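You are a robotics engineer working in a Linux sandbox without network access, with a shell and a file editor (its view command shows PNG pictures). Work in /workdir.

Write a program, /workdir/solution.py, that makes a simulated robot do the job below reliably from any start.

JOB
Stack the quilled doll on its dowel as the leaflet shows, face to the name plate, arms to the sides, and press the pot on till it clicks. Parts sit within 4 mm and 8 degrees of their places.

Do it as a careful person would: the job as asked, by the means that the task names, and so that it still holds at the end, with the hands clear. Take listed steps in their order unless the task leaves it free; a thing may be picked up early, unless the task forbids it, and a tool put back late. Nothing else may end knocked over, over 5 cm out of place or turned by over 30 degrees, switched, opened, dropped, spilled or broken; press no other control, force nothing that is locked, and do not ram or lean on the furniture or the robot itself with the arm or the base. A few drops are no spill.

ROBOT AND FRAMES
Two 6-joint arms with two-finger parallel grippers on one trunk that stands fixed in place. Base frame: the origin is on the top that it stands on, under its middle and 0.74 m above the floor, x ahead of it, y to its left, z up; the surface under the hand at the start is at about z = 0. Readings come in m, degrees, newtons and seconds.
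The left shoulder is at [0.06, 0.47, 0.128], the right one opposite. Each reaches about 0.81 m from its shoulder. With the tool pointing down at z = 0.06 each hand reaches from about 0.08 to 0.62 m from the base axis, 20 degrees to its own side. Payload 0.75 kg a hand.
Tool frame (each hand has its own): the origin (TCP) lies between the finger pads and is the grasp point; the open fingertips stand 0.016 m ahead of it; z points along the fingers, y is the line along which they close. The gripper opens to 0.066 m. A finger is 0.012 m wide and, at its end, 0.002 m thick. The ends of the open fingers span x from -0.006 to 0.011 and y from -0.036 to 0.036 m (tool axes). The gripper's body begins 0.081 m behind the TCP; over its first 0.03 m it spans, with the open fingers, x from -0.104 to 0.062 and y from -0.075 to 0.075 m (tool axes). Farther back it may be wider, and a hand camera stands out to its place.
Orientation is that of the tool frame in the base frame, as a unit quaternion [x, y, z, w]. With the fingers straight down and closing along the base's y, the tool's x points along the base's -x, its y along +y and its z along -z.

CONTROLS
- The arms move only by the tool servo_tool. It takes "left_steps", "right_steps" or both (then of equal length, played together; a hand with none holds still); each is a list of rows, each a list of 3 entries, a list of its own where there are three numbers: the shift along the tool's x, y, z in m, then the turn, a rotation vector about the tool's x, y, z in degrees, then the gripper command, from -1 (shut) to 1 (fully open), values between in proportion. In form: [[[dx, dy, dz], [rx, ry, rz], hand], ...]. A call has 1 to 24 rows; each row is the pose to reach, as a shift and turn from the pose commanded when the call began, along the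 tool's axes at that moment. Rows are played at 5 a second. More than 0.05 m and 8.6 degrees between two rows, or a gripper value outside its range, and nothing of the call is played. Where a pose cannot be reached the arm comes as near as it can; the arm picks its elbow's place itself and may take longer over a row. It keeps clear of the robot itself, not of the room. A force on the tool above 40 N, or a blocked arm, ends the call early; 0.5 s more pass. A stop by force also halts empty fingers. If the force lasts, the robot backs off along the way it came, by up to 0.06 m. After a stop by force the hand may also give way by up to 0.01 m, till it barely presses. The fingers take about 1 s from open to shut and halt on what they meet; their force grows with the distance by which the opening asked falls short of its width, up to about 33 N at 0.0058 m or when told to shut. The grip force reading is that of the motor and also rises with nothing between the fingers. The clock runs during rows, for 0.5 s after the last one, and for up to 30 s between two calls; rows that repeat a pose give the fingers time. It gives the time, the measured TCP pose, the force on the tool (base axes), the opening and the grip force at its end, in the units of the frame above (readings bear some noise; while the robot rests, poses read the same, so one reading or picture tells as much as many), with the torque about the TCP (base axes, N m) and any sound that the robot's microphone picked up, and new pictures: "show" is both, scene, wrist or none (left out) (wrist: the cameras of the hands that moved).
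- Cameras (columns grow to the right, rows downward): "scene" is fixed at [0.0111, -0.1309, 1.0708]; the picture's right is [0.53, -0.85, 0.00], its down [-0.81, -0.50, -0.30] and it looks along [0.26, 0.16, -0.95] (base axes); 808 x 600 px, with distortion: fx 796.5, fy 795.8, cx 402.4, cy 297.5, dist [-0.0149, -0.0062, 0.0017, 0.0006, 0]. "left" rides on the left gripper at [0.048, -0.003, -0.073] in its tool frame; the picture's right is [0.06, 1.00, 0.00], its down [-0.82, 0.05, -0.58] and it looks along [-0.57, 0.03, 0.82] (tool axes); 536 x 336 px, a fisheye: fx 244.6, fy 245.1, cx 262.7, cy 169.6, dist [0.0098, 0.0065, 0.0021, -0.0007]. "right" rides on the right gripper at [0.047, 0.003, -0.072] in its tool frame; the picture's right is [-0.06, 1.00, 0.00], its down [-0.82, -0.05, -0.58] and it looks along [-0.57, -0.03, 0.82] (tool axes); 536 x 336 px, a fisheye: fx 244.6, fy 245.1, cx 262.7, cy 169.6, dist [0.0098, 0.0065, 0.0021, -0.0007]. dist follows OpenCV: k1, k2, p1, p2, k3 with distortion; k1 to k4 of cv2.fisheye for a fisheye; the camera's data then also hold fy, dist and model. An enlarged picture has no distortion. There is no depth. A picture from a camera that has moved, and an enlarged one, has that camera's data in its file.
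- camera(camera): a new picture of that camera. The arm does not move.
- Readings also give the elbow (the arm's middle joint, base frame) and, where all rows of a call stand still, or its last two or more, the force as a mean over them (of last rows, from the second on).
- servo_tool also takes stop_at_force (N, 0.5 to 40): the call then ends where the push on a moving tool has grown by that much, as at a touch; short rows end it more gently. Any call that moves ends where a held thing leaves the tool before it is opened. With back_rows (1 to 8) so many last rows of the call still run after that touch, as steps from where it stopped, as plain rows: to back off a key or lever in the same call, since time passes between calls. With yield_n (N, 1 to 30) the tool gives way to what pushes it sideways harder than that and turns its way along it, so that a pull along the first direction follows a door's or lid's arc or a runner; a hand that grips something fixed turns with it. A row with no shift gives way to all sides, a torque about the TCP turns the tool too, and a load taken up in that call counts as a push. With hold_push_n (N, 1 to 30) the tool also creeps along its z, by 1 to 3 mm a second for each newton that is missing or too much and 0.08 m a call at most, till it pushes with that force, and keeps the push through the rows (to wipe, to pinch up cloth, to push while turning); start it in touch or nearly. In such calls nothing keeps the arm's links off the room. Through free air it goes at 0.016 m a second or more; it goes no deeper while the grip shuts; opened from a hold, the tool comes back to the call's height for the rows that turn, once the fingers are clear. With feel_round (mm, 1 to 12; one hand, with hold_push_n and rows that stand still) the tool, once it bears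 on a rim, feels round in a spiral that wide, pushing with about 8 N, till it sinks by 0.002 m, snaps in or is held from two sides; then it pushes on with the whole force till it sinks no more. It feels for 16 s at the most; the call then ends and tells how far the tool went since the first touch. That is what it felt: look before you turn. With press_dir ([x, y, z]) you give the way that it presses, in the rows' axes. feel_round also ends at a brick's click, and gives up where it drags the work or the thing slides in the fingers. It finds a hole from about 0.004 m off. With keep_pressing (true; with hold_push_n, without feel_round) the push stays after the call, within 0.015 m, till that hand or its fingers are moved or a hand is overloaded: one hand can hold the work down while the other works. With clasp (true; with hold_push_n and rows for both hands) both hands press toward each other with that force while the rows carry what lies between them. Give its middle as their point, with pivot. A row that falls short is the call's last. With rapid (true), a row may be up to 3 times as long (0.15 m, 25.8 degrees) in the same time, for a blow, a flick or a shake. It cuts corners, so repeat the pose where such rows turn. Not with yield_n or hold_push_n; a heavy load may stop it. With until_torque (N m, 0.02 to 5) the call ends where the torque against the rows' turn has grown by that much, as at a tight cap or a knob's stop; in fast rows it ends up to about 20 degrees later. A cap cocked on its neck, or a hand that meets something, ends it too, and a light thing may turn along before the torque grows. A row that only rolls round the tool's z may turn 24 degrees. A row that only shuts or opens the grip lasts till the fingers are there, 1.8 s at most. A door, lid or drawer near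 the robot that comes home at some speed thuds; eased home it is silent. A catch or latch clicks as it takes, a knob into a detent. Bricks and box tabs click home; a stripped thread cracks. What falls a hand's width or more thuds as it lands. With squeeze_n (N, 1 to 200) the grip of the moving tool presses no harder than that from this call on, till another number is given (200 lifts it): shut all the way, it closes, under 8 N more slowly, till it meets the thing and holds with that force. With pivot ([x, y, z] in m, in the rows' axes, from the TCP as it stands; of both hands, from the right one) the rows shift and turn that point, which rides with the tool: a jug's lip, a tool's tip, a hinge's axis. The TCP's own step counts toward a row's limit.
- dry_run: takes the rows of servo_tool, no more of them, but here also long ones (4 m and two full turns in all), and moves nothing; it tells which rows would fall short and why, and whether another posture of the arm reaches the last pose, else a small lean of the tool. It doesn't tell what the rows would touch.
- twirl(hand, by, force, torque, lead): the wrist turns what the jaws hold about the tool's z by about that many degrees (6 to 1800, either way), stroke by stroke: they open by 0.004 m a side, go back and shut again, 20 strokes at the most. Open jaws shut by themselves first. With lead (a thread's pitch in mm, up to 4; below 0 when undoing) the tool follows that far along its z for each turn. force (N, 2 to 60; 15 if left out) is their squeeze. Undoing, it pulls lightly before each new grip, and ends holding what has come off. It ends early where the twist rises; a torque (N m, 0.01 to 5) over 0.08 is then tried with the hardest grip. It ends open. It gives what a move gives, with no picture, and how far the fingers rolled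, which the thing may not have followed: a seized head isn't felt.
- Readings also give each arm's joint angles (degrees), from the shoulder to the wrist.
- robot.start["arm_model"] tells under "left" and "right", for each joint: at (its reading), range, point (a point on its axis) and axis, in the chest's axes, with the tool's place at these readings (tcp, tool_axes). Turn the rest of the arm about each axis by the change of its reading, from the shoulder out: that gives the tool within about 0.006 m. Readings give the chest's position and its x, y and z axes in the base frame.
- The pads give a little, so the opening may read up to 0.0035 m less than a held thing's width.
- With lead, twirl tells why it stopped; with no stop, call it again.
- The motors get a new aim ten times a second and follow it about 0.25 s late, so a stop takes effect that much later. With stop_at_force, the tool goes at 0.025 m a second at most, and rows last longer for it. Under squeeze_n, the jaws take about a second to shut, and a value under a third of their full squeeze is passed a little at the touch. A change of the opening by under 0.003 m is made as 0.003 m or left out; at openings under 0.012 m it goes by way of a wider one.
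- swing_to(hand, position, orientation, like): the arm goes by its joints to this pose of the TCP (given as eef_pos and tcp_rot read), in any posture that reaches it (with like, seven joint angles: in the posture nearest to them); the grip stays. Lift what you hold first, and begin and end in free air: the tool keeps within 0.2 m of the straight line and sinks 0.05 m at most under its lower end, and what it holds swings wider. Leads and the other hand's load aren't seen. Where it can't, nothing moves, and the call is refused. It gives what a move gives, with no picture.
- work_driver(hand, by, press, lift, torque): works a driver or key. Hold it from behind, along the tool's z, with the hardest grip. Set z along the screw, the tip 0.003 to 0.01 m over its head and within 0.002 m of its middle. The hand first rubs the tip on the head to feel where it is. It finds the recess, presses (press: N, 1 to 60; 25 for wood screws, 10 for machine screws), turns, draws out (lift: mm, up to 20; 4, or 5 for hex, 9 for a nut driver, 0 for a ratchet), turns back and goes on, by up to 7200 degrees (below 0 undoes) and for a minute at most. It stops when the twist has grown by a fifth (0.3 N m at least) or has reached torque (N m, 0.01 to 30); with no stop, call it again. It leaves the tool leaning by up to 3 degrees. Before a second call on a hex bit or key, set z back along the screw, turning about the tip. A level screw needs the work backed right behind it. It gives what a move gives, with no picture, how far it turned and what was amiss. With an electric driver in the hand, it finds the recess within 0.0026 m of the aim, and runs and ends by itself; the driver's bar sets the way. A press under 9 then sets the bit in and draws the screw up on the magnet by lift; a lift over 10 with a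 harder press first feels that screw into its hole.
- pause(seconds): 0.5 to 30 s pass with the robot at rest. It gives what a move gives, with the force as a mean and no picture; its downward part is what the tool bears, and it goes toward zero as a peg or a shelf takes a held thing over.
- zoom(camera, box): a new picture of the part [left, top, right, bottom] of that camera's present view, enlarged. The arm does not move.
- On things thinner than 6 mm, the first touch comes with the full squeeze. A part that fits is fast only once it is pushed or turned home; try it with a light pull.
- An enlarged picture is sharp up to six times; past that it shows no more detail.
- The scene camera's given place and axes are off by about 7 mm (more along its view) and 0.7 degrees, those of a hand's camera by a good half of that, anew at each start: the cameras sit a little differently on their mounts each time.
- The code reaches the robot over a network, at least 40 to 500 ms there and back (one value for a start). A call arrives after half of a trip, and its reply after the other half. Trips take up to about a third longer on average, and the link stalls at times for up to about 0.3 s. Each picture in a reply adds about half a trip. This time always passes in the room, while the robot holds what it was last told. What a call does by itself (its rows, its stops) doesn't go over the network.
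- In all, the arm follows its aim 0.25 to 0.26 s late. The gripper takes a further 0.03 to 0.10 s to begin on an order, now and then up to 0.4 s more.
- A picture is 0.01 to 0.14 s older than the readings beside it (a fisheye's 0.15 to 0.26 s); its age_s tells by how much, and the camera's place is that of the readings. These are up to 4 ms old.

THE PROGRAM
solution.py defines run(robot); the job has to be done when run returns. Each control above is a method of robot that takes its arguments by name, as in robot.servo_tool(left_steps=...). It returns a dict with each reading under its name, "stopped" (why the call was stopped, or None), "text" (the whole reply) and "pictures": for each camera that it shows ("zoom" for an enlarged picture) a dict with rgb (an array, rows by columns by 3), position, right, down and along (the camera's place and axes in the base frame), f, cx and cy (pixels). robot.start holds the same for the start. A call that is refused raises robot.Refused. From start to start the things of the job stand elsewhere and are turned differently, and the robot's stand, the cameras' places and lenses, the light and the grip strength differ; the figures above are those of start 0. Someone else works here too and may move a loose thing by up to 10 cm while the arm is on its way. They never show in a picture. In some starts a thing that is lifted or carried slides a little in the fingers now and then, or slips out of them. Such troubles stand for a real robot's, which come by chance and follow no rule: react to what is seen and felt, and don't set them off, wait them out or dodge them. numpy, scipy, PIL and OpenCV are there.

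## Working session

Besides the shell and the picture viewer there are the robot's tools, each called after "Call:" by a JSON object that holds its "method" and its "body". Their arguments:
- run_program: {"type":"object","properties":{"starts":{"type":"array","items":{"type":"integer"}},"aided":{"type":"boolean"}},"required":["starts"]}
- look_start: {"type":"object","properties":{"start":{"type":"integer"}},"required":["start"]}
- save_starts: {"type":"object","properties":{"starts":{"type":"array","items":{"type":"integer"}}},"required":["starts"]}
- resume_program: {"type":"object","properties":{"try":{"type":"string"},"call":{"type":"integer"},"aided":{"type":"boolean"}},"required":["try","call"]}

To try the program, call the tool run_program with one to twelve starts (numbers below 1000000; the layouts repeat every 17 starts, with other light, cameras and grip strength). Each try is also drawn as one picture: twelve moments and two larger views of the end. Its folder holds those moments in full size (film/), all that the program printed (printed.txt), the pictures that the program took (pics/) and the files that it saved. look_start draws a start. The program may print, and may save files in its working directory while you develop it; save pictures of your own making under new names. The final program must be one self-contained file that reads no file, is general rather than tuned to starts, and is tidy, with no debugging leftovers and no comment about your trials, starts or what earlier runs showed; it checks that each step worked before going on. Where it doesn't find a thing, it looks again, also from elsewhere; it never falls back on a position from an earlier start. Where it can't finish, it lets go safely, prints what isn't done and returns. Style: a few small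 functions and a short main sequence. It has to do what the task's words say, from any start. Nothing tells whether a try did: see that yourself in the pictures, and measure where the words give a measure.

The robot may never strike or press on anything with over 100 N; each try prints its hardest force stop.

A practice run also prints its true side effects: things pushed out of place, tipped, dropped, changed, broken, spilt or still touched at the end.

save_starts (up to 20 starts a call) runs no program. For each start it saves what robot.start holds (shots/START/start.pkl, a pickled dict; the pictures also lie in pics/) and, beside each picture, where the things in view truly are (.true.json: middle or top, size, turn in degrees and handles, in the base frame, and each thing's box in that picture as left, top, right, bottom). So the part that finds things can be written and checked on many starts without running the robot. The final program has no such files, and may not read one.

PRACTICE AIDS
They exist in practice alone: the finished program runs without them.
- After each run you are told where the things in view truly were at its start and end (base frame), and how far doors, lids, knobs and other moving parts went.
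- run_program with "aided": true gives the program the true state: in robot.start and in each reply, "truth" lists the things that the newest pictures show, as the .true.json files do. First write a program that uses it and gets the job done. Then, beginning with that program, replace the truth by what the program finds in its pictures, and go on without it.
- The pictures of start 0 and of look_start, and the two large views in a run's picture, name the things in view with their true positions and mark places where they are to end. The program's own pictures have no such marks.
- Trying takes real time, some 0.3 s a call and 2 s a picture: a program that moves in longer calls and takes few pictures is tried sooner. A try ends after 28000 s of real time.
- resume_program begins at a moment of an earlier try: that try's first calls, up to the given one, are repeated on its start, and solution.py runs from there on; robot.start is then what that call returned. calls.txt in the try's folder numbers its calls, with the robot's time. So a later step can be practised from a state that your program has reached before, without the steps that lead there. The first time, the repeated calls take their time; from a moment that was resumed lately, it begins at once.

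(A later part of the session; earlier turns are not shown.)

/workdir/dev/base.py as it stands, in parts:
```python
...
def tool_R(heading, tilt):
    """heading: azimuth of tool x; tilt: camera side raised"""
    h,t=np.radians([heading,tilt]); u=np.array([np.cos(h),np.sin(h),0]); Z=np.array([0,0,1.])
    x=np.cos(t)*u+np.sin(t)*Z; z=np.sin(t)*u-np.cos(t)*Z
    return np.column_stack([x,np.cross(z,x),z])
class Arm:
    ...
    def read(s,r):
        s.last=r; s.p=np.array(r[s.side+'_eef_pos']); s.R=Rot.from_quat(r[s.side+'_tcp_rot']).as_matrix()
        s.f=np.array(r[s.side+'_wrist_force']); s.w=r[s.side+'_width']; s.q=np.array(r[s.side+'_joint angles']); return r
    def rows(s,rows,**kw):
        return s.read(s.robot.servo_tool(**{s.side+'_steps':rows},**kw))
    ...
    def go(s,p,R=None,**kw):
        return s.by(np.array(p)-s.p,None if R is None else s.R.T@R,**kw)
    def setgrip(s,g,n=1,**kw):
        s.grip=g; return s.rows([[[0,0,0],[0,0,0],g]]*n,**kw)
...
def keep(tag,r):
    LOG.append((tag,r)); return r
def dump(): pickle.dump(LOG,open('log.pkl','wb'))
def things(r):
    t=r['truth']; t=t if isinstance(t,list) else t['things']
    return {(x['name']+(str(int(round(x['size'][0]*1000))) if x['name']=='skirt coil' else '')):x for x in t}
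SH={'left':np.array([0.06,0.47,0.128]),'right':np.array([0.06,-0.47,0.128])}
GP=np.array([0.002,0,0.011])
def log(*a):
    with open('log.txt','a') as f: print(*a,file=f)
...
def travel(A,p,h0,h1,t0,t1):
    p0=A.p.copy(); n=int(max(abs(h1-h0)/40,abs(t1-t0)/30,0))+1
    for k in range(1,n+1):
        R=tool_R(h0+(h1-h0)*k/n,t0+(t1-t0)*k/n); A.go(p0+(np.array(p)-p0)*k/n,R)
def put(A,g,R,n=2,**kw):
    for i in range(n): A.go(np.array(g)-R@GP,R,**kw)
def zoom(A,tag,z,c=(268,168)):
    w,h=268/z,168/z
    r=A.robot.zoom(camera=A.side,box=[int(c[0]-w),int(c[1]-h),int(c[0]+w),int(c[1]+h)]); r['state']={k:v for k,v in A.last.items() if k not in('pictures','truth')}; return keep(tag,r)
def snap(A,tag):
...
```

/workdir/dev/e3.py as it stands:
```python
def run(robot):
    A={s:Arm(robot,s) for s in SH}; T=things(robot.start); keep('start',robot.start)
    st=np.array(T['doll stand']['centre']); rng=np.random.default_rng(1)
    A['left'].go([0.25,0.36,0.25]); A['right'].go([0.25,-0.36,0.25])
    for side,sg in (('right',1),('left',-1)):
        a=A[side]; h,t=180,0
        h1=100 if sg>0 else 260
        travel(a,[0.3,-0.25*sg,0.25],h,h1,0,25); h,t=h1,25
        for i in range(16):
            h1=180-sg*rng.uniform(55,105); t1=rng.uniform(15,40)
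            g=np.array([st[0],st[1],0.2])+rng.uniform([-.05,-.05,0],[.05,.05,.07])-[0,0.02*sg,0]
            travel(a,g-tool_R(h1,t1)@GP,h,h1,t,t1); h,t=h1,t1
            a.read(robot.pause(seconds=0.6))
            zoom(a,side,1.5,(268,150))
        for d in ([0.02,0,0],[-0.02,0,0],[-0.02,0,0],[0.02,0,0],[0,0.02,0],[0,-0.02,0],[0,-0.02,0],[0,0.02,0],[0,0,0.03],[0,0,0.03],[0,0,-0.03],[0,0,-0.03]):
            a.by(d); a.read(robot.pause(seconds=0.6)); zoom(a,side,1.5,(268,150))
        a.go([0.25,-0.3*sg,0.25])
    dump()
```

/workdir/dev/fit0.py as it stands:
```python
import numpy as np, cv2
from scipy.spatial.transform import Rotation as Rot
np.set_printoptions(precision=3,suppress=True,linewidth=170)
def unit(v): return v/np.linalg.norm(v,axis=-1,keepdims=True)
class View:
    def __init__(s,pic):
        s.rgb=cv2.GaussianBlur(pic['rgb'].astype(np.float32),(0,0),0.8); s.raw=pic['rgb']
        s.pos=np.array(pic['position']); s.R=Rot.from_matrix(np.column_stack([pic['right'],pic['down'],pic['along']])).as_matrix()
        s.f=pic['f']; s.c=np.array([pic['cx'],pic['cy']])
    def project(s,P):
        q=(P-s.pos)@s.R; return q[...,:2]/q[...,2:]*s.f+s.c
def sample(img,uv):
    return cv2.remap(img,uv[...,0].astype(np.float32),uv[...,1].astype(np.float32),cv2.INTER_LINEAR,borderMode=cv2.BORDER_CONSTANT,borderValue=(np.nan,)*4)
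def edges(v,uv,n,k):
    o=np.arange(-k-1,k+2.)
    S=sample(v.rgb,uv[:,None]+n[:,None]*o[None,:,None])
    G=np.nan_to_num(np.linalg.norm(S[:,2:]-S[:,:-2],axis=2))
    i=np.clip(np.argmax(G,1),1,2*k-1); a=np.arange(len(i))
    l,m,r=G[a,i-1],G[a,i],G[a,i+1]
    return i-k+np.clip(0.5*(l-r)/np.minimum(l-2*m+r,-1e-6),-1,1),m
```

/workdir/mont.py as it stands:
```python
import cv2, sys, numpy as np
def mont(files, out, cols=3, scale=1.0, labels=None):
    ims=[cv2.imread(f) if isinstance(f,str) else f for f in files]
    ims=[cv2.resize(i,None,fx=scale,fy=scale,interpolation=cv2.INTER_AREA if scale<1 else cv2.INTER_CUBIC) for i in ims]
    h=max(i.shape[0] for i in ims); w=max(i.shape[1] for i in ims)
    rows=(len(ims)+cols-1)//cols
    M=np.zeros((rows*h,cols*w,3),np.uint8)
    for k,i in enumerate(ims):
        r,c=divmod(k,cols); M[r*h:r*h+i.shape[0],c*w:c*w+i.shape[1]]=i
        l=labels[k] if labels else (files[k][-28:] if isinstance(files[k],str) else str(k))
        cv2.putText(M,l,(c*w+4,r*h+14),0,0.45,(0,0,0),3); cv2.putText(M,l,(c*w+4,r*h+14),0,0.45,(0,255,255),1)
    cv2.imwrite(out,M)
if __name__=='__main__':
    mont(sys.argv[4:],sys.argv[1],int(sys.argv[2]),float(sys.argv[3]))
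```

```bash
cd /workdir; cat > dev/an3.py <<'E'
import sys,pickle; sys.path[:0]=['/workdir','/workdir/dev']
from fit0 import *
from base import things
from mont import mont
def box_outline(eye,w,z0,z1,rnd=0.001):
    P,T=[],[]; c=np.array([0,0,(z0+z1)/2]); h=np.array([w,w,(z1-z0)/2]); I=np.eye(3)
    for k in range(2):
        i,j=1-k,2
        for si in(-1,1):
            for sj in (-1,1):
                p=c+si*h[i]*I[i]+sj*h[j]*I[j]
                if (si*(eye-p)[i]>0)!=(sj*(eye-p)[j]>0):
                    n=unit(np.cross(I[k],eye-p)); n*=np.sign(n@(si*I[i]+sj*I[j]))
                    p=p-rnd*(si*I[i]+sj*I[j])+rnd*n
                    for t in np.linspace(-.9,.9,25): P.append(p+t*w*I[k]); T.append(I[k])
    return np.array(P),np.array(T)
def dowel_outline(eye,top=0.179):
    n=unit(np.cross([0,0,1],eye)); P=[[*(s*0.003*n[:2]),z] for s in(-1,1) for z in np.linspace(0.04,top-0.005,25)]; T=[[0,0,1]]*50
    a=np.linspace(0,2*np.pi,12,endpoint=False)
    P+=np.c_[0.0014*np.cos(a),0.0014*np.sin(a),a*0+top].tolist(); T+=np.c_[-np.sin(a),np.cos(a),a*0].tolist()
    return np.array(P),np.array(T)
def step(v,R,p,P,T,k,sig,damp=30):
    W=P@R.T+p; uv=v.project(W); t=unit(v.project(W+1e-5*T@R.T)-uv); n=t[:,::-1]*[1,-1]
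    r,g=edges(v,uv,n,k)
    D=np.stack([((v.project(W+1e-6*e)-uv)*n).sum(1)/1e-6 for e in np.eye(3)],1)
    J=np.c_[D,np.cross(W-p,D)]; w0=(g>6)*1.0; d=np.zeros(6)
    for i in range(5):
        w=w0/(1+((r-J@d)/(sig if i else 1e3))**2)**2
        d=np.linalg.solve(J.T@(J*w[:,None])+np.diag([1,1,1,damp,damp,damp]),J.T@(w*r))
    return Rot.from_rotvec(d[3:]).as_matrix()@R,p+d[:3],np.where(w0>0,r-J@d,np.nan),uv
def fit_stand(v,st,w=0.048,z0=0.008,z1=0.022):
    hsv=cv2.cvtColor(v.rgb/255,cv2.COLOR_RGB2HSV); h=(hsv[...,0]+30)%360-30
    m=((h<25)&(hsv[...,1]>0.12)&(hsv[...,1]<0.58)&(hsv[...,2]>0.2)).astype(np.uint8); m=cv2.morphologyEx(cv2.morphologyEx(m,cv2.MORPH_OPEN,np.ones((7,7))),cv2.MORPH_CLOSE,np.ones((17,17)))
    n,lab,S,C=cv2.connectedComponentsWithStats(m); i=1+np.argmax(S[1:,4])
    ray=v.R@np.r_[(C[i]-v.c)/v.f,1]; p=v.pos+unit(ray)*np.linalg.norm(v.pos-[*st['centre'][:2],0.02])-[0,0,0.02]
    a=unit(np.array([*st['centre'][:2],0.02])-v.pos); R0=Rot.from_rotvec(np.cross(a,unit(ray))).as_matrix()
    R=R0@Rot.from_euler('z',st['yaw']+90,degrees=True).as_matrix()
    for k in (10,8,5,3):
        R,p,r,uv=step(v,R,p,*box_outline(R.T@(v.pos-p),0.05,0.0,0.02),k,k/2,3000)
    for k in (14,10,6,3,2,2,2):
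        eye=R.T@(v.pos-p); A=[box_outline(eye,w,z0,z1),dowel_outline(eye)]
        R,p,r,uv=step(v,R,p,np.vstack([a[0] for a in A]),np.vstack([a[1] for a in A]),k,k/2)
    return R,p,r,uv
if __name__=='__main__':
  out={};ims=[]
  for run in ['006_start13','006_start7']:
    L=pickle.load(open(f'/workdir/runs/{run}/log.pkl','rb')); st=things(L[0][1])['doll stand']
    Rs=Rot.from_euler('z',st['yaw']+90,degrees=True).as_matrix(); ps=np.array([*st['centre'][:2],0])
    for n,(tag,r) in enumerate(L[1:]):
        v=View(r['pictures']['zoom']); R,p,res,uv=fit_stand(v,st)
        E=Rs@R.T; tcp=np.array(r['state'][tag+'_eef_pos']); true=E@(tcp-p)+ps
        q=np.array(r['state'][tag+'_joint angles'])[[0,1,3,4,5,6]]
        if run=='006_start13' : print(tag[0],np.round(q),np.round((true-tcp)*1000,1),np.round(Rot.from_matrix(E).as_rotvec(degrees=True),1),'%.2f %.2f'%(np.nanmedian(abs(res[:-62])),np.nanmedian(abs(res[-62:]))))
        out.setdefault((run,tag),[]).append((q,tcp,true,E,v.pos,v.R,res,r['state']))
        im=v.raw[:,:,::-1].copy()
        for u in uv: cv2.circle(im,(int(u[0]+.5),int(u[1]+.5)),0,(0,255,0),-1)
        if n%14==1: ims.append(im)
  mont(ims[:6],'/workdir/v/a.png',3,1); pickle.dump(out,open('/workdir/v/an3.pkl','wb'))
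E
python3 dev/an3.py
```

```text
r [ 58.  -1. 100.  30.  55. 126.] [  2.4  -0.5 -17.4] [-2.9 -2.2 -1.5] 0.22 0.08
r [ 50.  -1. 101.  33.  60. 115.] [  1.  -11.1 -13.9] [-1.1 -2.2 -1.4] 0.18 1.33
r [ 59.   0.  95.  15.  61. 147.] [  3.5  -0.9 -12.6] [-2.2 -2.9 -2.2] 0.13 0.05
r [ 55.   0.  93.  14.  76. 131.] [ 11.  -23.4 -16.3] [ 3.  -2.5 -2.7] 0.28 1.29
r [ 60.   8.  71.  10.  80. 152.] [  4.4   0.1 -13.6] [-2.4 -3.3 -3.4] 0.16 0.10
r [ 55.  -9.  96.  16.  70. 144.] [  4.4  -4.4 -17.9] [-1.5 -3.1 -2.9] 0.07 0.39
r [ 56.  10.  74.  12.  83. 137.] [  5.4  -0.1 -10.4] [-3.  -3.7 -3.4] 0.32 0.11
r [ 58.   4.  90.   6.  72. 158.] [18.1 -4.7 -9.1] [-1.1  0.3 -1.9] 0.48 0.89
r [ 47.  -8.  98.  28.  65. 128.] [  3.7  -1.3 -11.1] [-3.8 -1.7 -2.4] 0.32 0.47
r [ 46.  -2.  90.  23.  76. 124.] [  6.2  -0.9 -11.4] [-4.1 -2.6 -2.1] 0.66 0.32
r [ 59.  -3. 101.  22.  53. 138.] [  2.2  -0.3 -14.3] [-2.3 -2.5 -1.7] 0.21 0.15
r [ 46.  15.  76.  36.  81. 102.] [  2.9   0.6 -16.8] [-4.8 -2.6 -2.7] 0.38 0.34
r [ 56.  15.  64.  13.  92. 125.] [  6.6   0.4 -11.9] [-3.1 -3.9 -3.9] 0.28 0.10
r [ 55.  15.  64.  17.  90. 126.] [  7.7   4.3 -15.2] [-4.4 -3.1 -3.9] 0.20 0.09
r [ 45.   9.  78.  26.  84. 107.] [ 6.9 -0.6 -9.8] [-4.5 -2.8 -3.2] 0.12 0.29
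r [ 46.  17.  64.  31.  91. 105.] [  4.5   1.6 -14.9] [-4.6 -2.9 -4.1] 0.39 0.39
r [ 44.  21.  58.  31.  94. 104.] [  1.6   1.5 -22.7] [-4.5 -2.6 -3.8] 0.38 0.30
r [ 46.  19.  63.  31.  92. 104.] [  4.7   1.6 -14.8] [-4.6 -2.9 -4. ] 0.41 0.34
r [ 48.  15.  67.  31.  89. 105.] [ 17.8   8.3 -17.9] [-6.3  0.1 -3.2] 0.16 1.21
r [ 46.  17.  64.  31.  91. 105.] [  4.5   1.6 -16.7] [-4.6 -2.8 -3.6] 0.49 0.32
r [ 48.  21.  58.  31.  92. 107.] [  4.1   2.3 -16.1] [-4.6 -3.  -4.5] 0.50 0.72
r [ 46.  18.  63.  31.  91. 105.] [  4.3   1.8 -16.1] [-4.7 -2.9 -3.8] 0.55 0.25
r [ 44.  15.  68.  31.  91. 103.] [  5.1   1.5 -13.3] [-4.9 -2.8 -3.8] 0.19 0.34
r [ 46.  17.  64.  31.  91. 104.] [  4.5   1.5 -15. ] [-4.7 -2.9 -4. ] 0.34 0.26
r [ 46.  19.  55.  31.  97. 108.] [  8.8   5.1 -19.1] [-4.9 -1.7 -4.1] 0.35 0.53
r [ 46.  22.  44.  32. 104. 112.] [ 17.7   9.8 -22.4] [-5.3  0.2 -4.5] 0.42 0.95
r [ 46.  20.  54.  32.  97. 108.] [  3.5   2.7 -18.8] [-4.5 -2.7 -4.1] 0.34 0.34
r [ 46.  18.  63.  31.  91. 105.] [  4.4   1.6 -15.2] [-4.6 -2.9 -3.9] 0.45 0.26
l [ 62.  45.  15.  10. 102. 154.] [ 18.8  -1.6 -16.5] [3.9 0.3 1.5] 0.20 0.78
l [ 61.  27.  60.  31.  77. 117.] [  4.1  -2.6 -20.3] [ 3.4 -3.6 -1.1] 0.14 0.11
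l [ 68.  43.  24.   7.  94. 159.] [  7.5   1.7 -16.4] [ 2.8 -3.1  1.1] 0.23 0.11
l [ 66.  45.  17.  10. 102. 152.] [  5.9   2.  -17.5] [ 3.1 -3.   1.6] 0.17 0.11
l [ 59.  28.  49.  14.  82. 148.] [  5.2  -1.7 -18.7] [ 3.6 -3.3 -0.1] 0.22 0.24
l [ 60.  12.  80.  22.  69. 128.] [  7.   -4.3 -19.7] [ 3.8 -3.3 -1.4] 0.49 0.22
l [ 65.  26.  48.  12.  95. 134.] [  6.6   1.4 -18.8] [ 2.4 -4.2  0.3] 0.05 0.15
l [ 61.  27.  52.  20.  87. 124.] [  6.9  -2.1 -18.6] [ 3.4 -3.5 -0.3] 0.09 0.27
l [ 60.  24.  64.  23.  65. 138.] [  3.   -3.1 -19.3] [ 3.5 -3.3 -1.1] 0.15 0.26
l [ 68.  35.  38.  11.  92. 143.] [  8.6  -0.2 -16.1] [ 2.9 -3.6  0.4] 0.10 0.09
l [ 54.  28.  49.  24.  86. 127.] [  2.2  -4.1 -22.5] [ 4.  -3.3 -0.2] 0.20 0.29
l [ 58.  20.  64.  15.  69. 148.] [  2.9  -3.6 -20.4] [ 3.8 -3.3 -0.7] 0.24 0.28
l [ 65.  38.  31.  22.  93. 128.] [  7.5  -2.1 -20.4] [ 3.  -3.5  0.5] 0.08 0.06
l [ 63.  28.  55.   9.  77. 156.] [  5.7  -0.6 -14.9] [ 3.3 -3.4 -0.6] 0.25 0.29
l [ 68.  13.  78.   4.  64. 170.] [  8.2  -2.7 -15.1] [ 3.2 -3.3 -1. ] 0.34 0.15
l [ 68.  40.  22.   7.  99. 162.] [  6.8  -4.  -17.2] [ 4.  -3.1  1.4] 0.07 0.31
l [ 67.  45.  13.   8. 103. 162.] [  6.1   1.8 -17.9] [ 3.  -2.8  1.6] 0.12 0.09
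l [ 69.  38.  27.   7.  96. 162.] [  8.   -0.1 -16.4] [ 3.  -3.2  1.1] 0.05 0.10
l [ 71.  35.  33.   6.  94. 164.] [  9.4   0.4 -16.9] [ 2.7 -3.3  0.7] 0.08 0.07
l [ 69.  37.  27.   7.  96. 163.] [  8.2   0.2 -17.2] [ 2.8 -3.2  1.1] 0.06 0.09
l [ 68.  30.  42.   7.  90. 161.] [  8.9   0.1 -14.9] [ 2.9 -3.3  0.5] 0.09 0.06
l [ 68.  36.  28.   7.  96. 162.] [  8.3  -0.1 -16.6] [ 2.9 -3.1  1.1] 0.06 0.09
l [ 69.  45.  12.   7. 103. 163.] [  6.7   2.9 -18.5] [ 2.7 -2.9  1.5] 0.10 0.09
l [ 69.  33.  37.   7.  91. 162.] [  8.6  -0.1 -15.9] [ 2.9 -3.3  0.6] 0.05 0.06
l [ 69.  40.  16.   7. 105. 163.] [  7.1   2.1 -19.6] [ 2.6 -2.8  1.7] 0.09 0.11
l [ 69.  40.  16.   7. 105. 163.] [  7.    1.9 -19.4] [ 2.6 -2.8  1.7] 0.09 0.16
l [ 68.  32.  39.   7.  91. 162.] [  5.3  -2.8 -15.8] [ 3.6 -4.1  0.5] 0.08 0.15
l [ 68.  29.  49.   7.  83. 161.] [  5.4  -2.5 -14.7] [ 3.6 -4.3 -0.1] 0.12 0.19
```

View /workdir/v/a.png

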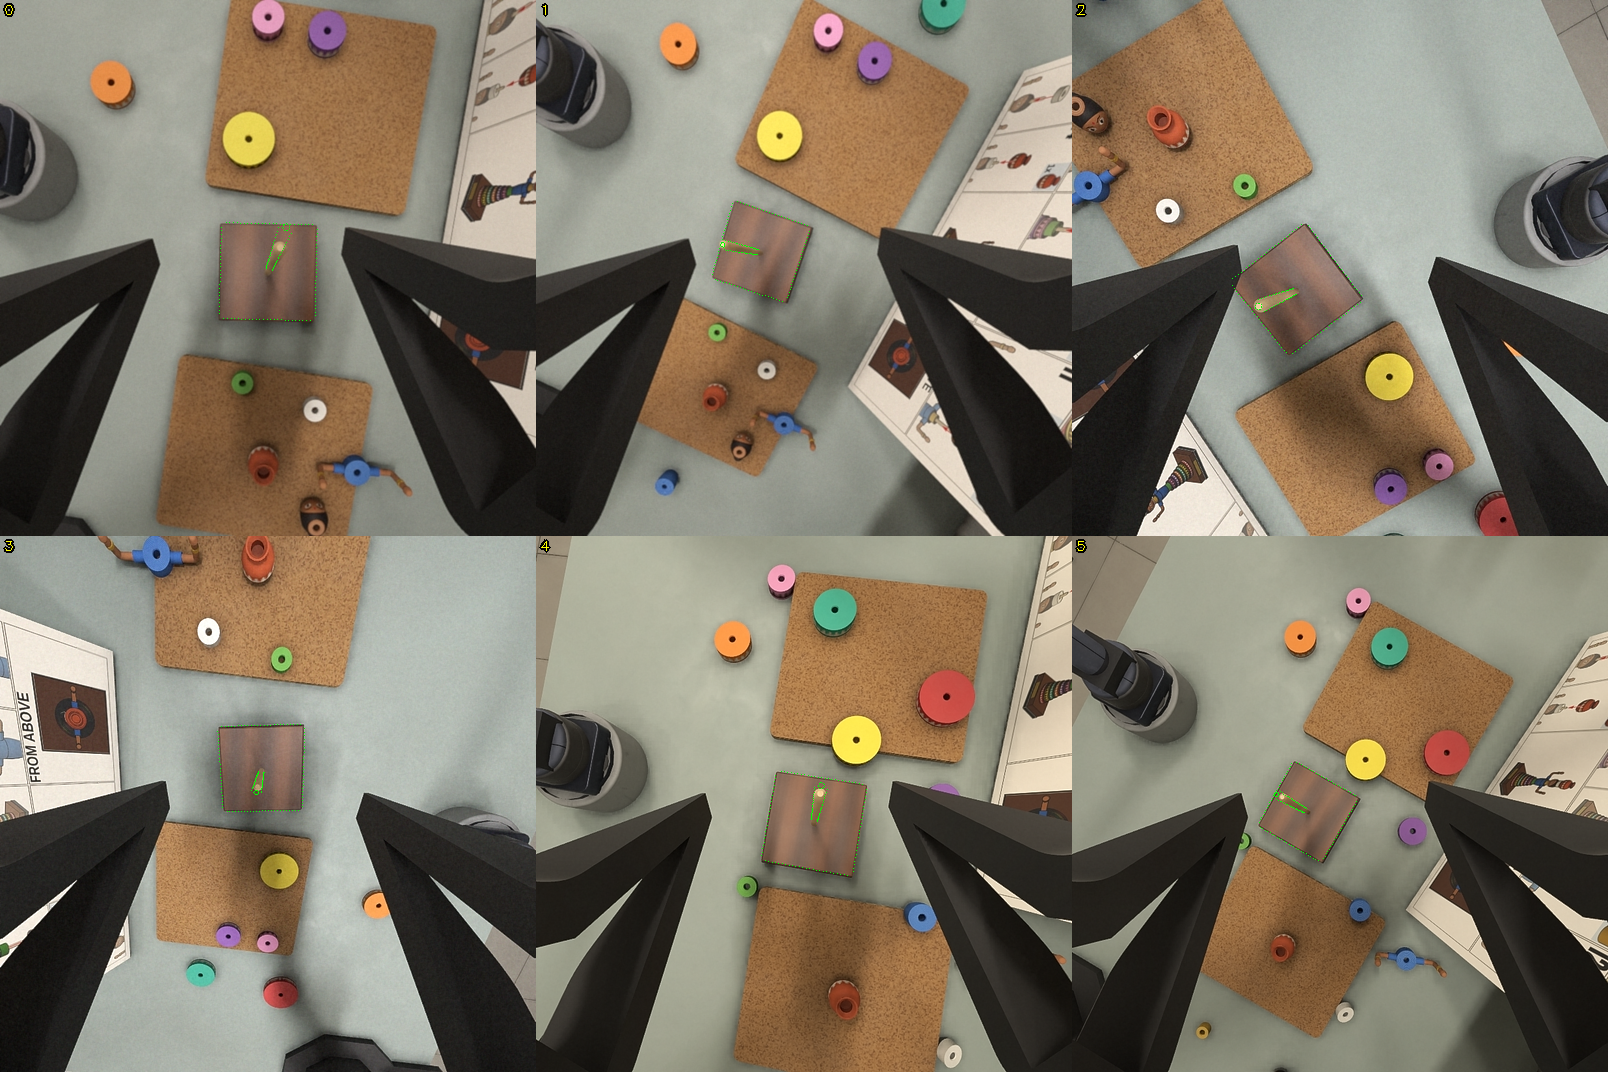

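```bash
cd /workdir; cat > dev/an4.py <<'E'
import sys,pickle,time; sys.path[:0]=['/workdir','/workdir/dev']
from fit0 import *
from base import things
from scipy.optimize import least_squares
from scipy.sparse.csgraph import connected_components
from scipy.sparse import coo_matrix
def feats(v):
    hsv=cv2.cvtColor(cv2.blur(v.rgb,(5,5))/255,cv2.COLOR_RGB2HSV)
    m=((abs(hsv[...,0]-32)<7)&(hsv[...,1]>0.35)&(hsv[...,1]<0.66)&(hsv[...,2]>.25)).astype(np.uint8); m=cv2.erode(cv2.morphologyEx(m,cv2.MORPH_OPEN,np.ones((25,25))),np.ones((9,9)))
    k,d=cv2.SIFT_create(800,contrastThreshold=0.004).detectAndCompute(v.raw[...,0].copy(),m)
    return np.array([x.pt for x in k])-0.25,d
def tracks(V):
    F=[feats(v) for v in V]; off=np.cumsum([0]+[len(f[0]) for f in F]); E=[]; bf=cv2.BFMatcher(); cnt=[]
    for i in range(len(V)):
        for j in range(i):
            M=np.array([(a.queryIdx,a.trainIdx) for a,b in bf.knnMatch(F[i][1],F[j][1],k=2) if a.distance<0.75*b.distance])
            if len(M)<12: cnt.append(0); continue
            H,ok=cv2.findHomography(F[i][0][M[:,0]],F[j][0][M[:,1]],cv2.RANSAC,1.0); ok=ok.ravel()>0; cnt.append(ok.sum())
            if ok.sum()>=12: E.append(M[ok]+[off[i],off[j]])
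    print('feats',np.diff(off).mean(),'matches',np.percentile(cnt,[10,50,90]))
    E=np.vstack(E); n,lab=connected_components(coo_matrix((np.ones(len(E)),E.T),shape=(off[-1],)*2),directed=False)
    cam=np.repeat(np.arange(len(V)),np.diff(off)); uv=np.vstack([f[0] for f in F]); c=np.bincount(lab); ok=(c[lab]>=4)&(c[lab]<=len(V))
    return cam[ok],np.unique(lab[ok],return_inverse=True)[1],uv[ok]
out={}
for run in ['006_start13','006_start7']:
    L=pickle.load(open(f'/workdir/runs/{run}/log.pkl','rb'))
    V=[View(r['pictures']['zoom']) for t,r in L[1:]]
    out[run]=tracks(V); print(np.bincount(out[run][0]))
pickle.dump(out,open('/workdir/v/tr.pkl','wb'))
E
time python3 dev/an4.py
cat > dev/an5.py <<'E'
import sys,pickle,time; sys.path[:0]=['/workdir','/workdir/dev']
from fit0 import *
from base import things
from scipy.optimize import least_squares
TR=pickle.load(open('/workdir/v/tr.pkl','rb')); J6=[0,1,3,4,5,6]
def fk(side,q):
    s=-1 if side=='left' else 1; q=np.atleast_2d(q); e=lambda a,x:Rot.from_euler(a,x[:,None]).as_matrix()
    R1=e('z',s*q[:,0]); R2=R1@e('y',q[:,1]); R3=R2@e('y',q[:,2]); R4=R3@e('z',s*q[:,3]); R5=R4@e('y',q[:,4]); R6=R5@e('z',s*q[:,5])
    sh=np.array([0.06,-s*0.47,0.128]); el=sh+R2@[0.06,0,0.3]; wr=el+R3@[0,0,0.3]; tcp=wr+R6@[0,0,0.2]
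    ax=[R1[:,:,2],R1[:,:,1],R1[:,:,1],s*R3[:,:,2],R4[:,:,1],s*R5[:,:,2]]; pt=[sh,sh,el,wr,wr,wr]
    ms=[(0.8,(sh+el)/2,1),(0.8,(el+wr)/2,2),(0.8,wr+R6@[-0.01,0,0.07],5)]
    tau=np.stack([sum(m*(np.cross(c-pt[j],[0,0,-9.8])*ax[j]).sum(1) for m,c,l in ms if l>=j) for j in range(6)],1)
    return R6,tcp,tau,np.stack([np.c_[np.cross(ax[j]*(s if j==0 else 1),tcp-pt[j]),ax[j]*(s if j==0 else 1)] for j in range(6)],2)
if __name__=='__main__':
 RES={}
 for run,(cam,tid,uv) in TR.items():
    L=pickle.load(open(f'/workdir/runs/{run}/log.pkl','rb'))[1:]
    V=[View(r['pictures']['zoom']) for t,r in L]; side=[t for t,r in L]
    Q=np.radians([np.array(r['state'][t+'_joint angles'])[J6] for t,r in L]); tcp=np.array([r['state'][t+'_eef_pos'] for t,r in L])
    W=np.array([r['state'][t+'_wrist_force']+r['state'][t+'_moment'] for t,r in L])
    def FK(Q):
        a,b=fk('right',Q[:28]),fk('left',Q[28:]); return [np.concatenate([x,y]) for x,y in zip(a,b)]
    R0,p0,tau,Jac=FK(Q); print('fk err',abs(p0-tcp).max(0)*1000); ft=np.einsum('nij,ni->nj',Jac,W); print('fric',np.percentile(abs(ft),80,axis=0)); ft/=np.percentile(abs(ft),80,axis=0)
    mR=np.array([R0[i].T@V[i].R for i in range(56)]); mp=np.array([R0[i].T@(V[i].pos-p0[i]) for i in range(56)]); arm=np.arange(56)//28
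    ray=np.c_[(uv-np.array([v.c for v in V])[cam])/V[0].f,np.ones(len(uv))]; cnt=np.bincount(tid)
    def poses(x):
        x=x.reshape(2,-1)[arm]; R,p,_,_=FK(Q+x[:,:6]+x[:,12:18]*tau+x[:,18:24]*ft+x[:,24:30]*np.tanh(tau/0.03)+x[:,30:36]*(Q-Q.mean(0)))
        return R@Rot.from_rotvec(x[:,6:9]).as_matrix()@mR,p+np.einsum('nij,nj->ni',R,mp+x[:,9:12]),p,R
    def planeres(R,p):
        d=np.einsum('nij,nj->ni',R[cam],ray); P=(p[cam]+d*((0.008-p[cam,2])/d[:,2])[:,None])[:,:2]
        M=np.c_[np.bincount(tid,P[:,0]),np.bincount(tid,P[:,1])]/cnt[:,None]
        return ((P-M[tid])*1000*0.32/p[cam,2:]),M
    for name,on in [('off',[0,0,0,0]),('sag',[1,0,0,0]),('sag+fr',[1,1,0,0]),('sag+bl',[1,0,1,0]),('sag+gain',[1,0,0,1]),('all',[1,1,1,1])]:
        sig=np.tile(np.r_[[0.06]*6,[0.007]*3,[0.003]*3,np.repeat(np.array(on)*0.02+1e-7,6)],2)
        f=lambda y:np.r_[planeres(*poses(y*sig)[:2])[0].ravel()/0.5,y*3]
        s=least_squares(f,np.zeros(72),loss='soft_l1',max_nfev=15); x=s.x*sig; R,p,t,Rt=poses(x); r,M=planeres(R,p)
        print(run,name,'rms',np.median(abs(r))*1.48,'tcp err',(t-p0)[:28].mean(0)*1000,(t-p0)[28:].mean(0)*1000)
        if name in('off','all'):
            for a in x.reshape(2,-1): print('   ',np.degrees(a[:9]).round(1),(a[9:12]*1000).round(1),*([] if name=='off' else np.degrees(a[12:]).round(2).reshape(4,6)))
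        RES[run,name]=(R,p,M)
 pickle.dump(RES,open('/workdir/v/ba.pkl','wb'))
E
time python3 dev/an5.py
```

```text
feats 193.10714285714286 matches [ 0.  5. 41.]
[ 54  82 103  26  33  45  85  26  21  48  73  72  73  81 102  70  42  69  52  58  46  80  67  66   0   0  37  62 152 115 179 167 127 145 111 124 107 167  98
 120  99 125 122 166 162 203 186 161 187 171 183 198 118 115 202 199]
feats 278.51785714285717 matches [ 0. 18. 85.]
[203 192 232 138 185 177 184 114 145 164 215 204 199 190 222 165 139 163 161 175 153 178 178 167 125  95 114 164 178 159 281 146 153 224 128 143 179 203  94
 130 184 192 167 276 248 265 274 267 245 267 274 304 240 179 251 297]
fk err [0.7884 1.0853 1.2287]
fric [1.301  1.5702 3.948  0.4178 3.4544 0.1424]
006_start13 off rms 0.6670874767445873 tcp err [ 177.5317 -178.3664  -16.3938] [204.7129 136.778  -16.4583]
    [-29.8   1.4  -0.2  -5.1  -0.3   4.   -0.   -0.2   0.1] [-3.   0.3 -2.4]
    [-24.1   2.5  -2.1  -4.5   2.8   0.    0.2  -0.1  -0. ] [-4.4 -0.4 -3.3]
006_start13 sag rms 0.7289511125810159 tcp err [ 165.2673 -185.8975  -28.4061] [184.5116 119.3409 -16.8268]
006_start13 sag+fr rms 0.6141001935794342 tcp err [ 153.5369 -168.6293  -26.2756] [173.292  107.2507 -14.2312]
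006_start13 sag+bl rms 0.6203926218287107 tcp err [ 160.3182 -184.0728  -33.7983] [183.6437 112.262  -22.1114]
006_start13 sag+gain rms 0.5755187269445875 tcp err [ 139.7817 -192.4659  -44.0747] [161.9741  89.9012 -25.4986]
006_start13 all rms 0.6161246946299925 tcp err [ 134.4366 -185.7045  -45.4513] [157.5149  90.8463 -23.6977]
    [-28.   -7.1   5.   -5.2  -1.6   5.4  -0.3  -0.6   0.1] [-6.2  1.2 -4.4] [-0.    0.79  1.91  0.54  0.55  0.  ] [ 0.01 -0.19  0.13  0.01 -0.11 -0.11] [ 0.   -0.78  0.55  0.69  0.2   0.11] [ 1.12  1.1  -2.99 -1.52  0.57  0.77]
    [-17.    2.7  -0.2  -5.    2.1  -0.1   0.2  -0.3  -0. ] [-7.2  0.9 -2.2] [ 0.   -0.05 -0.36  0.12 -0.18  0.01] [ 0.04  0.04 -0.21 -0.03  0.15  0.02] [ 0.    0.3  -0.02 -0.45  0.07  0.19] [-1.49  0.95  0.11  0.19  0.31 -0.67]
fk err [0.639  0.9355 1.1084]
fric [1.3069 1.5989 4.1817 0.3826 3.4258 0.1235]
006_start7 off rms 1.3653413836693868 tcp err [ 27.1801 -14.7009 -15.891 ] [ 10.7628   2.1724 -19.9792]
    [-4.4  2.3 -0.3  2.   2.   0.1 -0.7  1.5  0.1] [-5.4 -9.4  2.8]
    [-2.2  2.8 -0.9  2.8  2.   0.3 -0.4 -0.8  0. ] [  7.5   0.5 -26.4]
006_start7 sag rms 1.8570205486336246 tcp err [-16.5439 -56.2861  -2.8297] [-27.3125  24.4149 -31.1589]
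006_start7 sag+fr rms 1.7085572041589336 tcp err [ -5.4474 -45.8414 -16.1369] [-20.192   22.8808 -24.9033]
006_start7 sag+bl rms 2.083693965614296 tcp err [-15.4463 -53.6867  -6.4902] [-32.0629  41.4156 -34.2653]
006_start7 sag+gain rms 1.5071448090552022 tcp err [-19.4542 -50.0232 -22.0046] [-40.939   68.1789 -24.4327]
006_start7 all rms 1.463049281084177 tcp err [-22.187  -53.6861 -23.1773] [-42.1011  74.0058 -25.0168]
    [-1.9  5.7  8.1  0.9 -2.7  0.3 -3.4  4.5  0.1] [-33.6 -26.7  29.7] [ 0.   -2.34  2.21 -0.89  5.05 -0.03] [-0.01 -0.05  0.01 -0.01  0.02  0.08] [-0.    0.67  0.51  0.12  1.63 -1.88] [-1.37 13.27 -5.93 -6.38 -1.27  1.62]
    [-0.2 -8.2 18.5 -0.2 -4.2  0.9 -0.8  1.9  0. ] [-18.2  -3.1  -6.9] [ 0.   -0.79  0.75 -2.   -1.73  0.09] [ 0.05  0.22 -0.4  -0.01  0.35  0.06] [-0.   -0.45  1.52 -0.76  2.89  7.62] [ 6.34  8.25 -5.96 -3.14 -2.37  1.34]
real	0m10.975s
user	0m13.511s
sys	0m1.481s

real	0m40.357s
user	1m9.347s
sys	0m0.527s
```

```bash
cd /workdir; python3 - <<'E'
s=open('dev/an4.py').read()
s=s.replace("    return np.array([x.pt for x in k])-0.25,d","    uv=np.array([x.pt for x in k])-0.25; r=np.c_[(uv-v.c)/v.f,np.ones(len(uv))]@v.R.T\n    return uv,d,(v.pos-r*(v.pos[2]/r[:,2:]))[:,:2]")
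s=s.replace("            M=np.array([(a.queryIdx,a.trainIdx) for a,b in bf.knnMatch(F[i][1],F[j][1],k=2) if a.distance<0.75*b.distance])","            near=(np.linalg.norm(F[i][2][:,None]-F[j][2],axis=2)<0.12).astype(np.uint8)\n            M=np.array([(m[0].queryIdx,m[0].trainIdx) for m in bf.knnMatch(F[i][1],F[j][1],k=2,mask=near) if len(m)==2 and m[0].distance<0.8*m[1].distance])")
s=s.replace("cv2.SIFT_create(800,","cv2.SIFT_create(0,")
open('dev/an4.py','w').write(s)
E
python3 dev/an4.py | grep feats; time python3 dev/an5.py
```

```text
feats 588.1428571428571 matches [  6.   25.  143.1]
feats 809.3392857142857 matches [ 23.   52.5 347.1]
fk err [0.7884 1.0853 1.2287]
fric [1.301  1.5702 3.948  0.4178 3.4544 0.1424]
006_start13 off rms 0.4047674899454678 tcp err [ 3.339   1.2636 -7.7995] [ 1.9461 -0.9848 -5.9097]
    [ 1.8  0.4 -0.1 -5.1 -1.   7.4 -0.1 -0.3 -2.6] [-5.7  0.9  1.5]
    [ 1.5  1.1 -1.4 -4.8  0.9  0.4 -0.3 -0.7 -0.1] [-0.3 -6.4  6.1]
006_start13 sag rms 0.42136880473094956 tcp err [ 4.244   2.9647 -9.0147] [  4.7498  -1.2636 -10.2085]
006_start13 sag+fr rms 0.35515490282518747 tcp err [ 4.4416  1.4646 -7.9917] [  6.5372  -1.9558 -11.4303]
006_start13 sag+bl rms 0.34915910890655183 tcp err [ 5.259   0.6629 -8.1553] [  5.9098  -4.3086 -13.1497]
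006_start13 sag+gain rms 0.33104285480588014 tcp err [ 5.1274  0.6973 -8.2842] [  6.2047  -4.6857 -11.098 ]
006_start13 all rms 0.30776828454118277 tcp err [ 5.2782 -2.351  -6.4202] [  7.3335  -7.3729 -13.843 ]
    [ 1.3 -0.3  0.6 -5.  -1.3  4.7 -0.1 -0.1 -0. ] [-6.6  2.4  3.1] [ 0.    0.03 -0.13  0.77  0.44  0.  ] [ 0.   -0.01  0.01  0.   -0.01 -0.01] [ 0.   -0.03  0.07  0.06  0.28  0.11] [ 0.13 -0.09  0.03  0.12 -0.04  0.  ]
    [ 1.3  3.9 -0.1 -4.3  3.4  0.  -0.3 -1.1  0. ] [ 0.7 -2.5 -1.3] [ 0.   -0.14 -0.94  1.63 -0.37  0.  ] [-0.   -0.01 -0.07  0.01  0.03  0.01] [ 0.    0.33 -0.   -0.06 -2.54  0.08] [-0.9   0.79  1.25  2.    0.34 -0.25]
fk err [0.639  0.9355 1.1084]
fric [1.3069 1.5989 4.1817 0.3826 3.4258 0.1235]
006_start7 off rms 0.24430308062264602 tcp err [-0.1939 -2.0563  1.6216] [ 0.0613 -0.3445  1.0151]
    [-0.7 -0.2  0.3  1.5  0.3  0.4 -0.3  0.1  0. ] [-1.2 -3.2  0.8]
    [-0.8 -0.1  0.4  2.3 -0.3  0.7  0.3 -0.3 -0.1] [-1.9  1.7  1. ]
006_start7 sag rms 0.23382967658782444 tcp err [-2.5898 -4.141   3.5379] [-2.7813 -0.9976  1.6601]
006_start7 sag+fr rms 0.2305022828529671 tcp err [-2.4237 -4.1187  3.5417] [-2.6512 -0.9125  1.847 ]
006_start7 sag+bl rms 0.23313869426127207 tcp err [-2.4022 -4.4468  3.5225] [-2.6048 -1.4306  1.4077]
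006_start7 sag+gain rms 0.22495005621118336 tcp err [-2.6736 -3.5733  2.6471] [-2.8313 -0.4706  1.8085]
006_start7 all rms 0.22127918020051307 tcp err [-2.3772 -3.2282  2.4872] [-2.2503 -0.0508  1.9473]
    [-0.5 -0.3  0.5  1.6  0.1  0.6 -0.4 -0.1 -0. ] [-0.5 -3.1  2.5] [-0.   -0.06  0.11  0.07 -0.01 -0.  ] [ 0.   -0.    0.01 -0.    0.   -0.01] [-0.   -0.03  0.05  0.06  0.13 -0.11] [ 0.3   0.67 -0.04 -0.06  0.05  0.1 ]
    [-0.6 -0.   0.5  2.1 -1.5  0.8  0.1 -0.3  0. ] [-2.4  1.6  2. ] [-0.   -0.09  0.12  0.44  0.35  0.01] [ 0.    0.01 -0.01 -0.    0.    0.01] [-0.   -0.    0.05 -0.18  0.73  0.39] [ 0.26  0.46 -0.09  0.45  0.09  0.15]
real	1m11.510s
user	1m53.013s
sys	0m2.102s
```

```bash
cd /workdir
cat > dev/an6.py <<'E'
import sys,pickle,time; sys.path[:0]=['/workdir','/workdir/dev']
from fit0 import *
from mont import mont
ims=[]
def fingerplane(pic,tcp,Rt,sg,img,y=0.033):
    X,Z=np.meshgrid(np.arange(-0.04,0.04,0.0002),np.arange(-0.05,0.03,0.0002))
    P=np.stack([X,X*0+sg*y,Z],-1)@Rt.T+tcp; q=(P-pic['position'])@np.column_stack([pic['right'],pic['down'],pic['along']])
    r=np.hypot(q[...,0],q[...,1]); th=np.arctan2(r,q[...,2]); k=pic['dist']; td=th*(1+k[0]*th**2+k[1]*th**4+k[2]*th**6+k[3]*th**8)
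    uv=np.stack([pic['cx']+pic['f']*td*q[...,0]/r,pic['cy']+pic['fy']*td*q[...,1]/r],-1)
    return sample(img,uv)
out=[]
for s in range(17):
    d=pickle.load(open(f'/workdir/shots/{s}/start.pkl','rb'))
    for side in('left','right'):
        pic=d['pictures'][side]; Rt=Rot.from_quat(d[side+'_tcp_rot']).as_matrix(); tcp=np.array(d[side+'_eef_pos']); c=Rt.T@(pic['position']-tcp)
        pts=[]
        for sg in(-1,1):
            im=np.nan_to_num(fingerplane(pic,tcp,Rt,sg,pic['rgb'].astype(np.float32)))
            m=(im.max(2)<70).astype(np.uint8); n,lab=cv2.connectedComponents(m); m=lab==np.bincount(lab[100:200][m[100:200]>0]).argmax()
            zz,xx=np.nonzero(m); P=np.c_[xx*0.0002-0.04,zz*0+sg*0.033,zz*0.0002-0.05]
            pts.append(P[np.argmax(P[:,2]-0.6*P[:,0])])
            if s in(0,3) and side=='right':
                im=np.clip(im*1.8,0,255).astype(np.uint8)[:,:,::-1].copy(); im[::50]=(0,200,0); im[:,::50]=(0,200,0); im[250]=(0,0,255); im[:,200]=(0,0,255); ims.append(im)
        a,b=unit(pts[0]-c),unit(pts[1]-c); t=np.linalg.lstsq(np.c_[-a,b],[0,0.066,0],rcond=None)[0]; mid=c+(a*t[0]+b*t[1])/2
        out.append(np.r_[mid*1000,(b*t[1]-a*t[0])[[0,2]]*1000]); 
        if s<4: print(s,side,c,(Rt.T@pic['along']),pic['f'],out[-1])
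out=np.array(out); print(np.median(out,0),np.median(abs(out-np.median(out,0)),0)*1.48)
mont(ims,'/workdir/v/a.png',4,1)
E
python3 dev/an6.py
```

```text
0 left [ 0.047 -0.003 -0.074] [-0.574  0.035  0.818] 244.6 [-0.08  -1.783  9.594  0.726  0.414]
0 right [ 0.047  0.003 -0.072] [-0.575 -0.035  0.818] 244.6 [-9.327 -0.428 22.081 -0.114 -0.069]
1 left [ 0.047 -0.003 -0.074] [-0.575  0.035  0.818] 244.6 [-4.802 -1.989 16.943  0.481  0.276]
1 right [ 0.048  0.003 -0.073] [-0.575 -0.035  0.818] 244.6 [-33.859  -1.959  10.281  11.603  11.164]
2 left [ 0.048 -0.003 -0.073] [-0.575  0.034  0.818] 244.6 [ 1.116 -2.561 11.914 -0.46  -0.255]
2 right [ 0.046  0.003 -0.072] [-0.575 -0.035  0.818] 244.6 [-13.048  -0.377  25.458  -4.894  -2.985]
3 left [ 0.047 -0.003 -0.074] [-0.575  0.033  0.817] 244.6 [ 0.601 -5.152 14.434 -0.456 -0.24 ]
3 right [ 0.049  0.003 -0.073] [-0.575 -0.035  0.818] 244.6 [ -6.715  -0.142 -11.395  22.431  19.139]
[-3.964 -0.402 12.406  0.357  0.204] [5.887 2.323 6.369 3.663 2.05 ]
```

View /workdir/v/a.png

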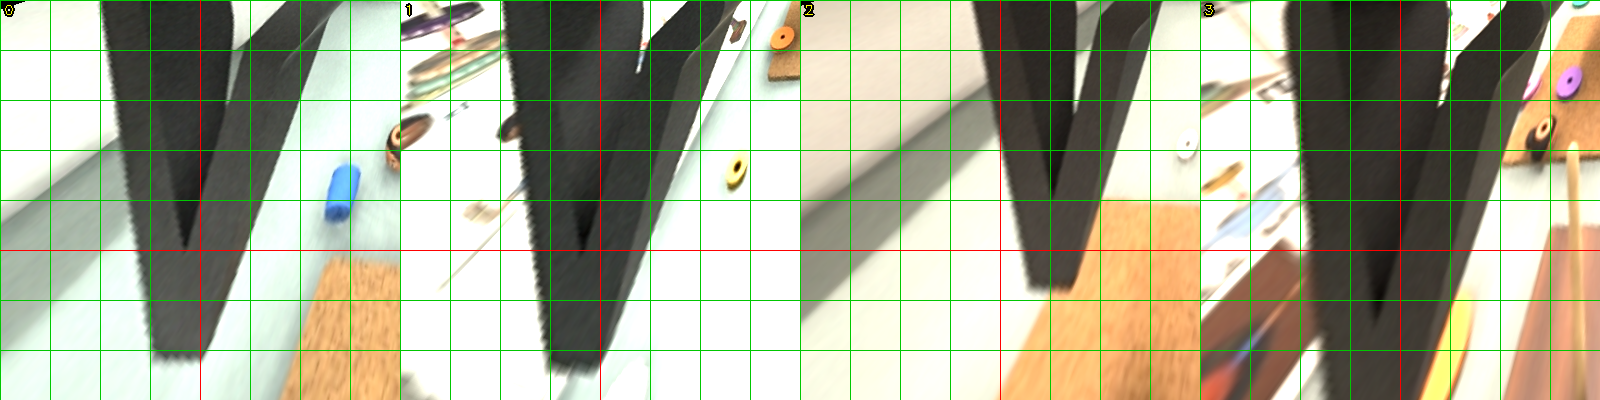

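```bash
cd /workdir; cat > dev/e4.py <<'E'
SURVEY=[(0.30,0.30,0.24,30,15),(0.20,0.30,0.26,110,30),(0.36,0.32,0.26,150,35),(0.36,0.18,0.26,110,25),(0.26,0.04,0.25,150,30),(0.18,0.14,0.23,100,40),(0.2,0.2,0.24,-40,15),(0.24,0.24,0.24,-110,30)]
def run(robot):
    A={s:Arm(robot,s) for s in SH}; T=things(robot.start); keep('start',robot.start)
    rng=np.random.default_rng(1)
    A['left'].go([0.27,0.42,0.25]); A['right'].go([0.27,-0.42,0.25])
    for side,sg in (('left',-1),('right',1)):
        a=A[side]; h,t=180,0
        for x,y,z,phi,t1 in SURVEY:
            g=np.array([x,-sg*y,z]); d=g-SH[side]; h1=180+np.degrees(np.arctan2(d[1],d[0]))-sg*phi
            travel(a,g-tool_R(h1,t1)@GP,h,h1,t,t1); h,t=h1,t1
            a.read(robot.pause(seconds=0.5)); log(side,a.p-(g-tool_R(h1,t1)@GP),a.q,a.last['stopped'])
            zoom(a,'survey'+side,1.4,(263,168))
        travel(a,[0.27,-0.42*sg,0.2],h,180,t,0)
        for g in(1,0.2,-0.5):
            a.setgrip(g,3); zoom(a,'fing'+side,2,(263,168))
        a.setgrip(1,3)
    R0=tool_R(100,29); p0=np.array([0.27,-0.12,0.24]); travel(a,p0,180,100,0,29)
    a.read(robot.swing_to(hand='right',position=p0.tolist(),orientation=Rot.from_matrix(R0).as_quat().tolist())); c=p0.copy(); rec=[]
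    for i in range(40):
        d=rng.normal(size=3)*(0.012 if i<14 else 0.003)-(c-p0)*0.3; c=c+d
        a.rows([[(R0.T@d).tolist(),[0,0,0],1]]); rec.append((c.copy(),R0,a.p,a.R,a.last['time_s'],0,a.f))
        if i<14:
            for s in ((0.5,0.5,1,3) if i<4 else (0.5,)):
                a.read(robot.pause(seconds=s)); rec.append((c.copy(),R0,a.p,a.R,a.last['time_s'],1,a.f))
    keep('rec',rec); h,t=100,29
    for n in ['doll head','bodice coil','pair of arms']:
        c=np.array(T[n]['centre']); d=c-SH['right']; az=np.degrees(np.arctan2(d[1],d[0]))
        travel(a,[c[0],c[1],0.24],h,az+50,t,29); h,t=az+50,29
        for dh,t1,dz in((0,29,0.09),(0,29,0.045),(20,0,0.04),(-20,-15,0.04)):
            if n=='pair of arms' and t1<20: continue
            R=tool_R(h+dh,t1); put(a,c+dz*R@[0.48,0,-0.877],R,2,hold=1); zoom(a,n,3,(263,130))
        put(a,[c[0],c[1],0.24],tool_R(h,29),1)
    dump()
E
cat dev/base.py dev/e4.py > solution.py
```

```text
(no output)
```

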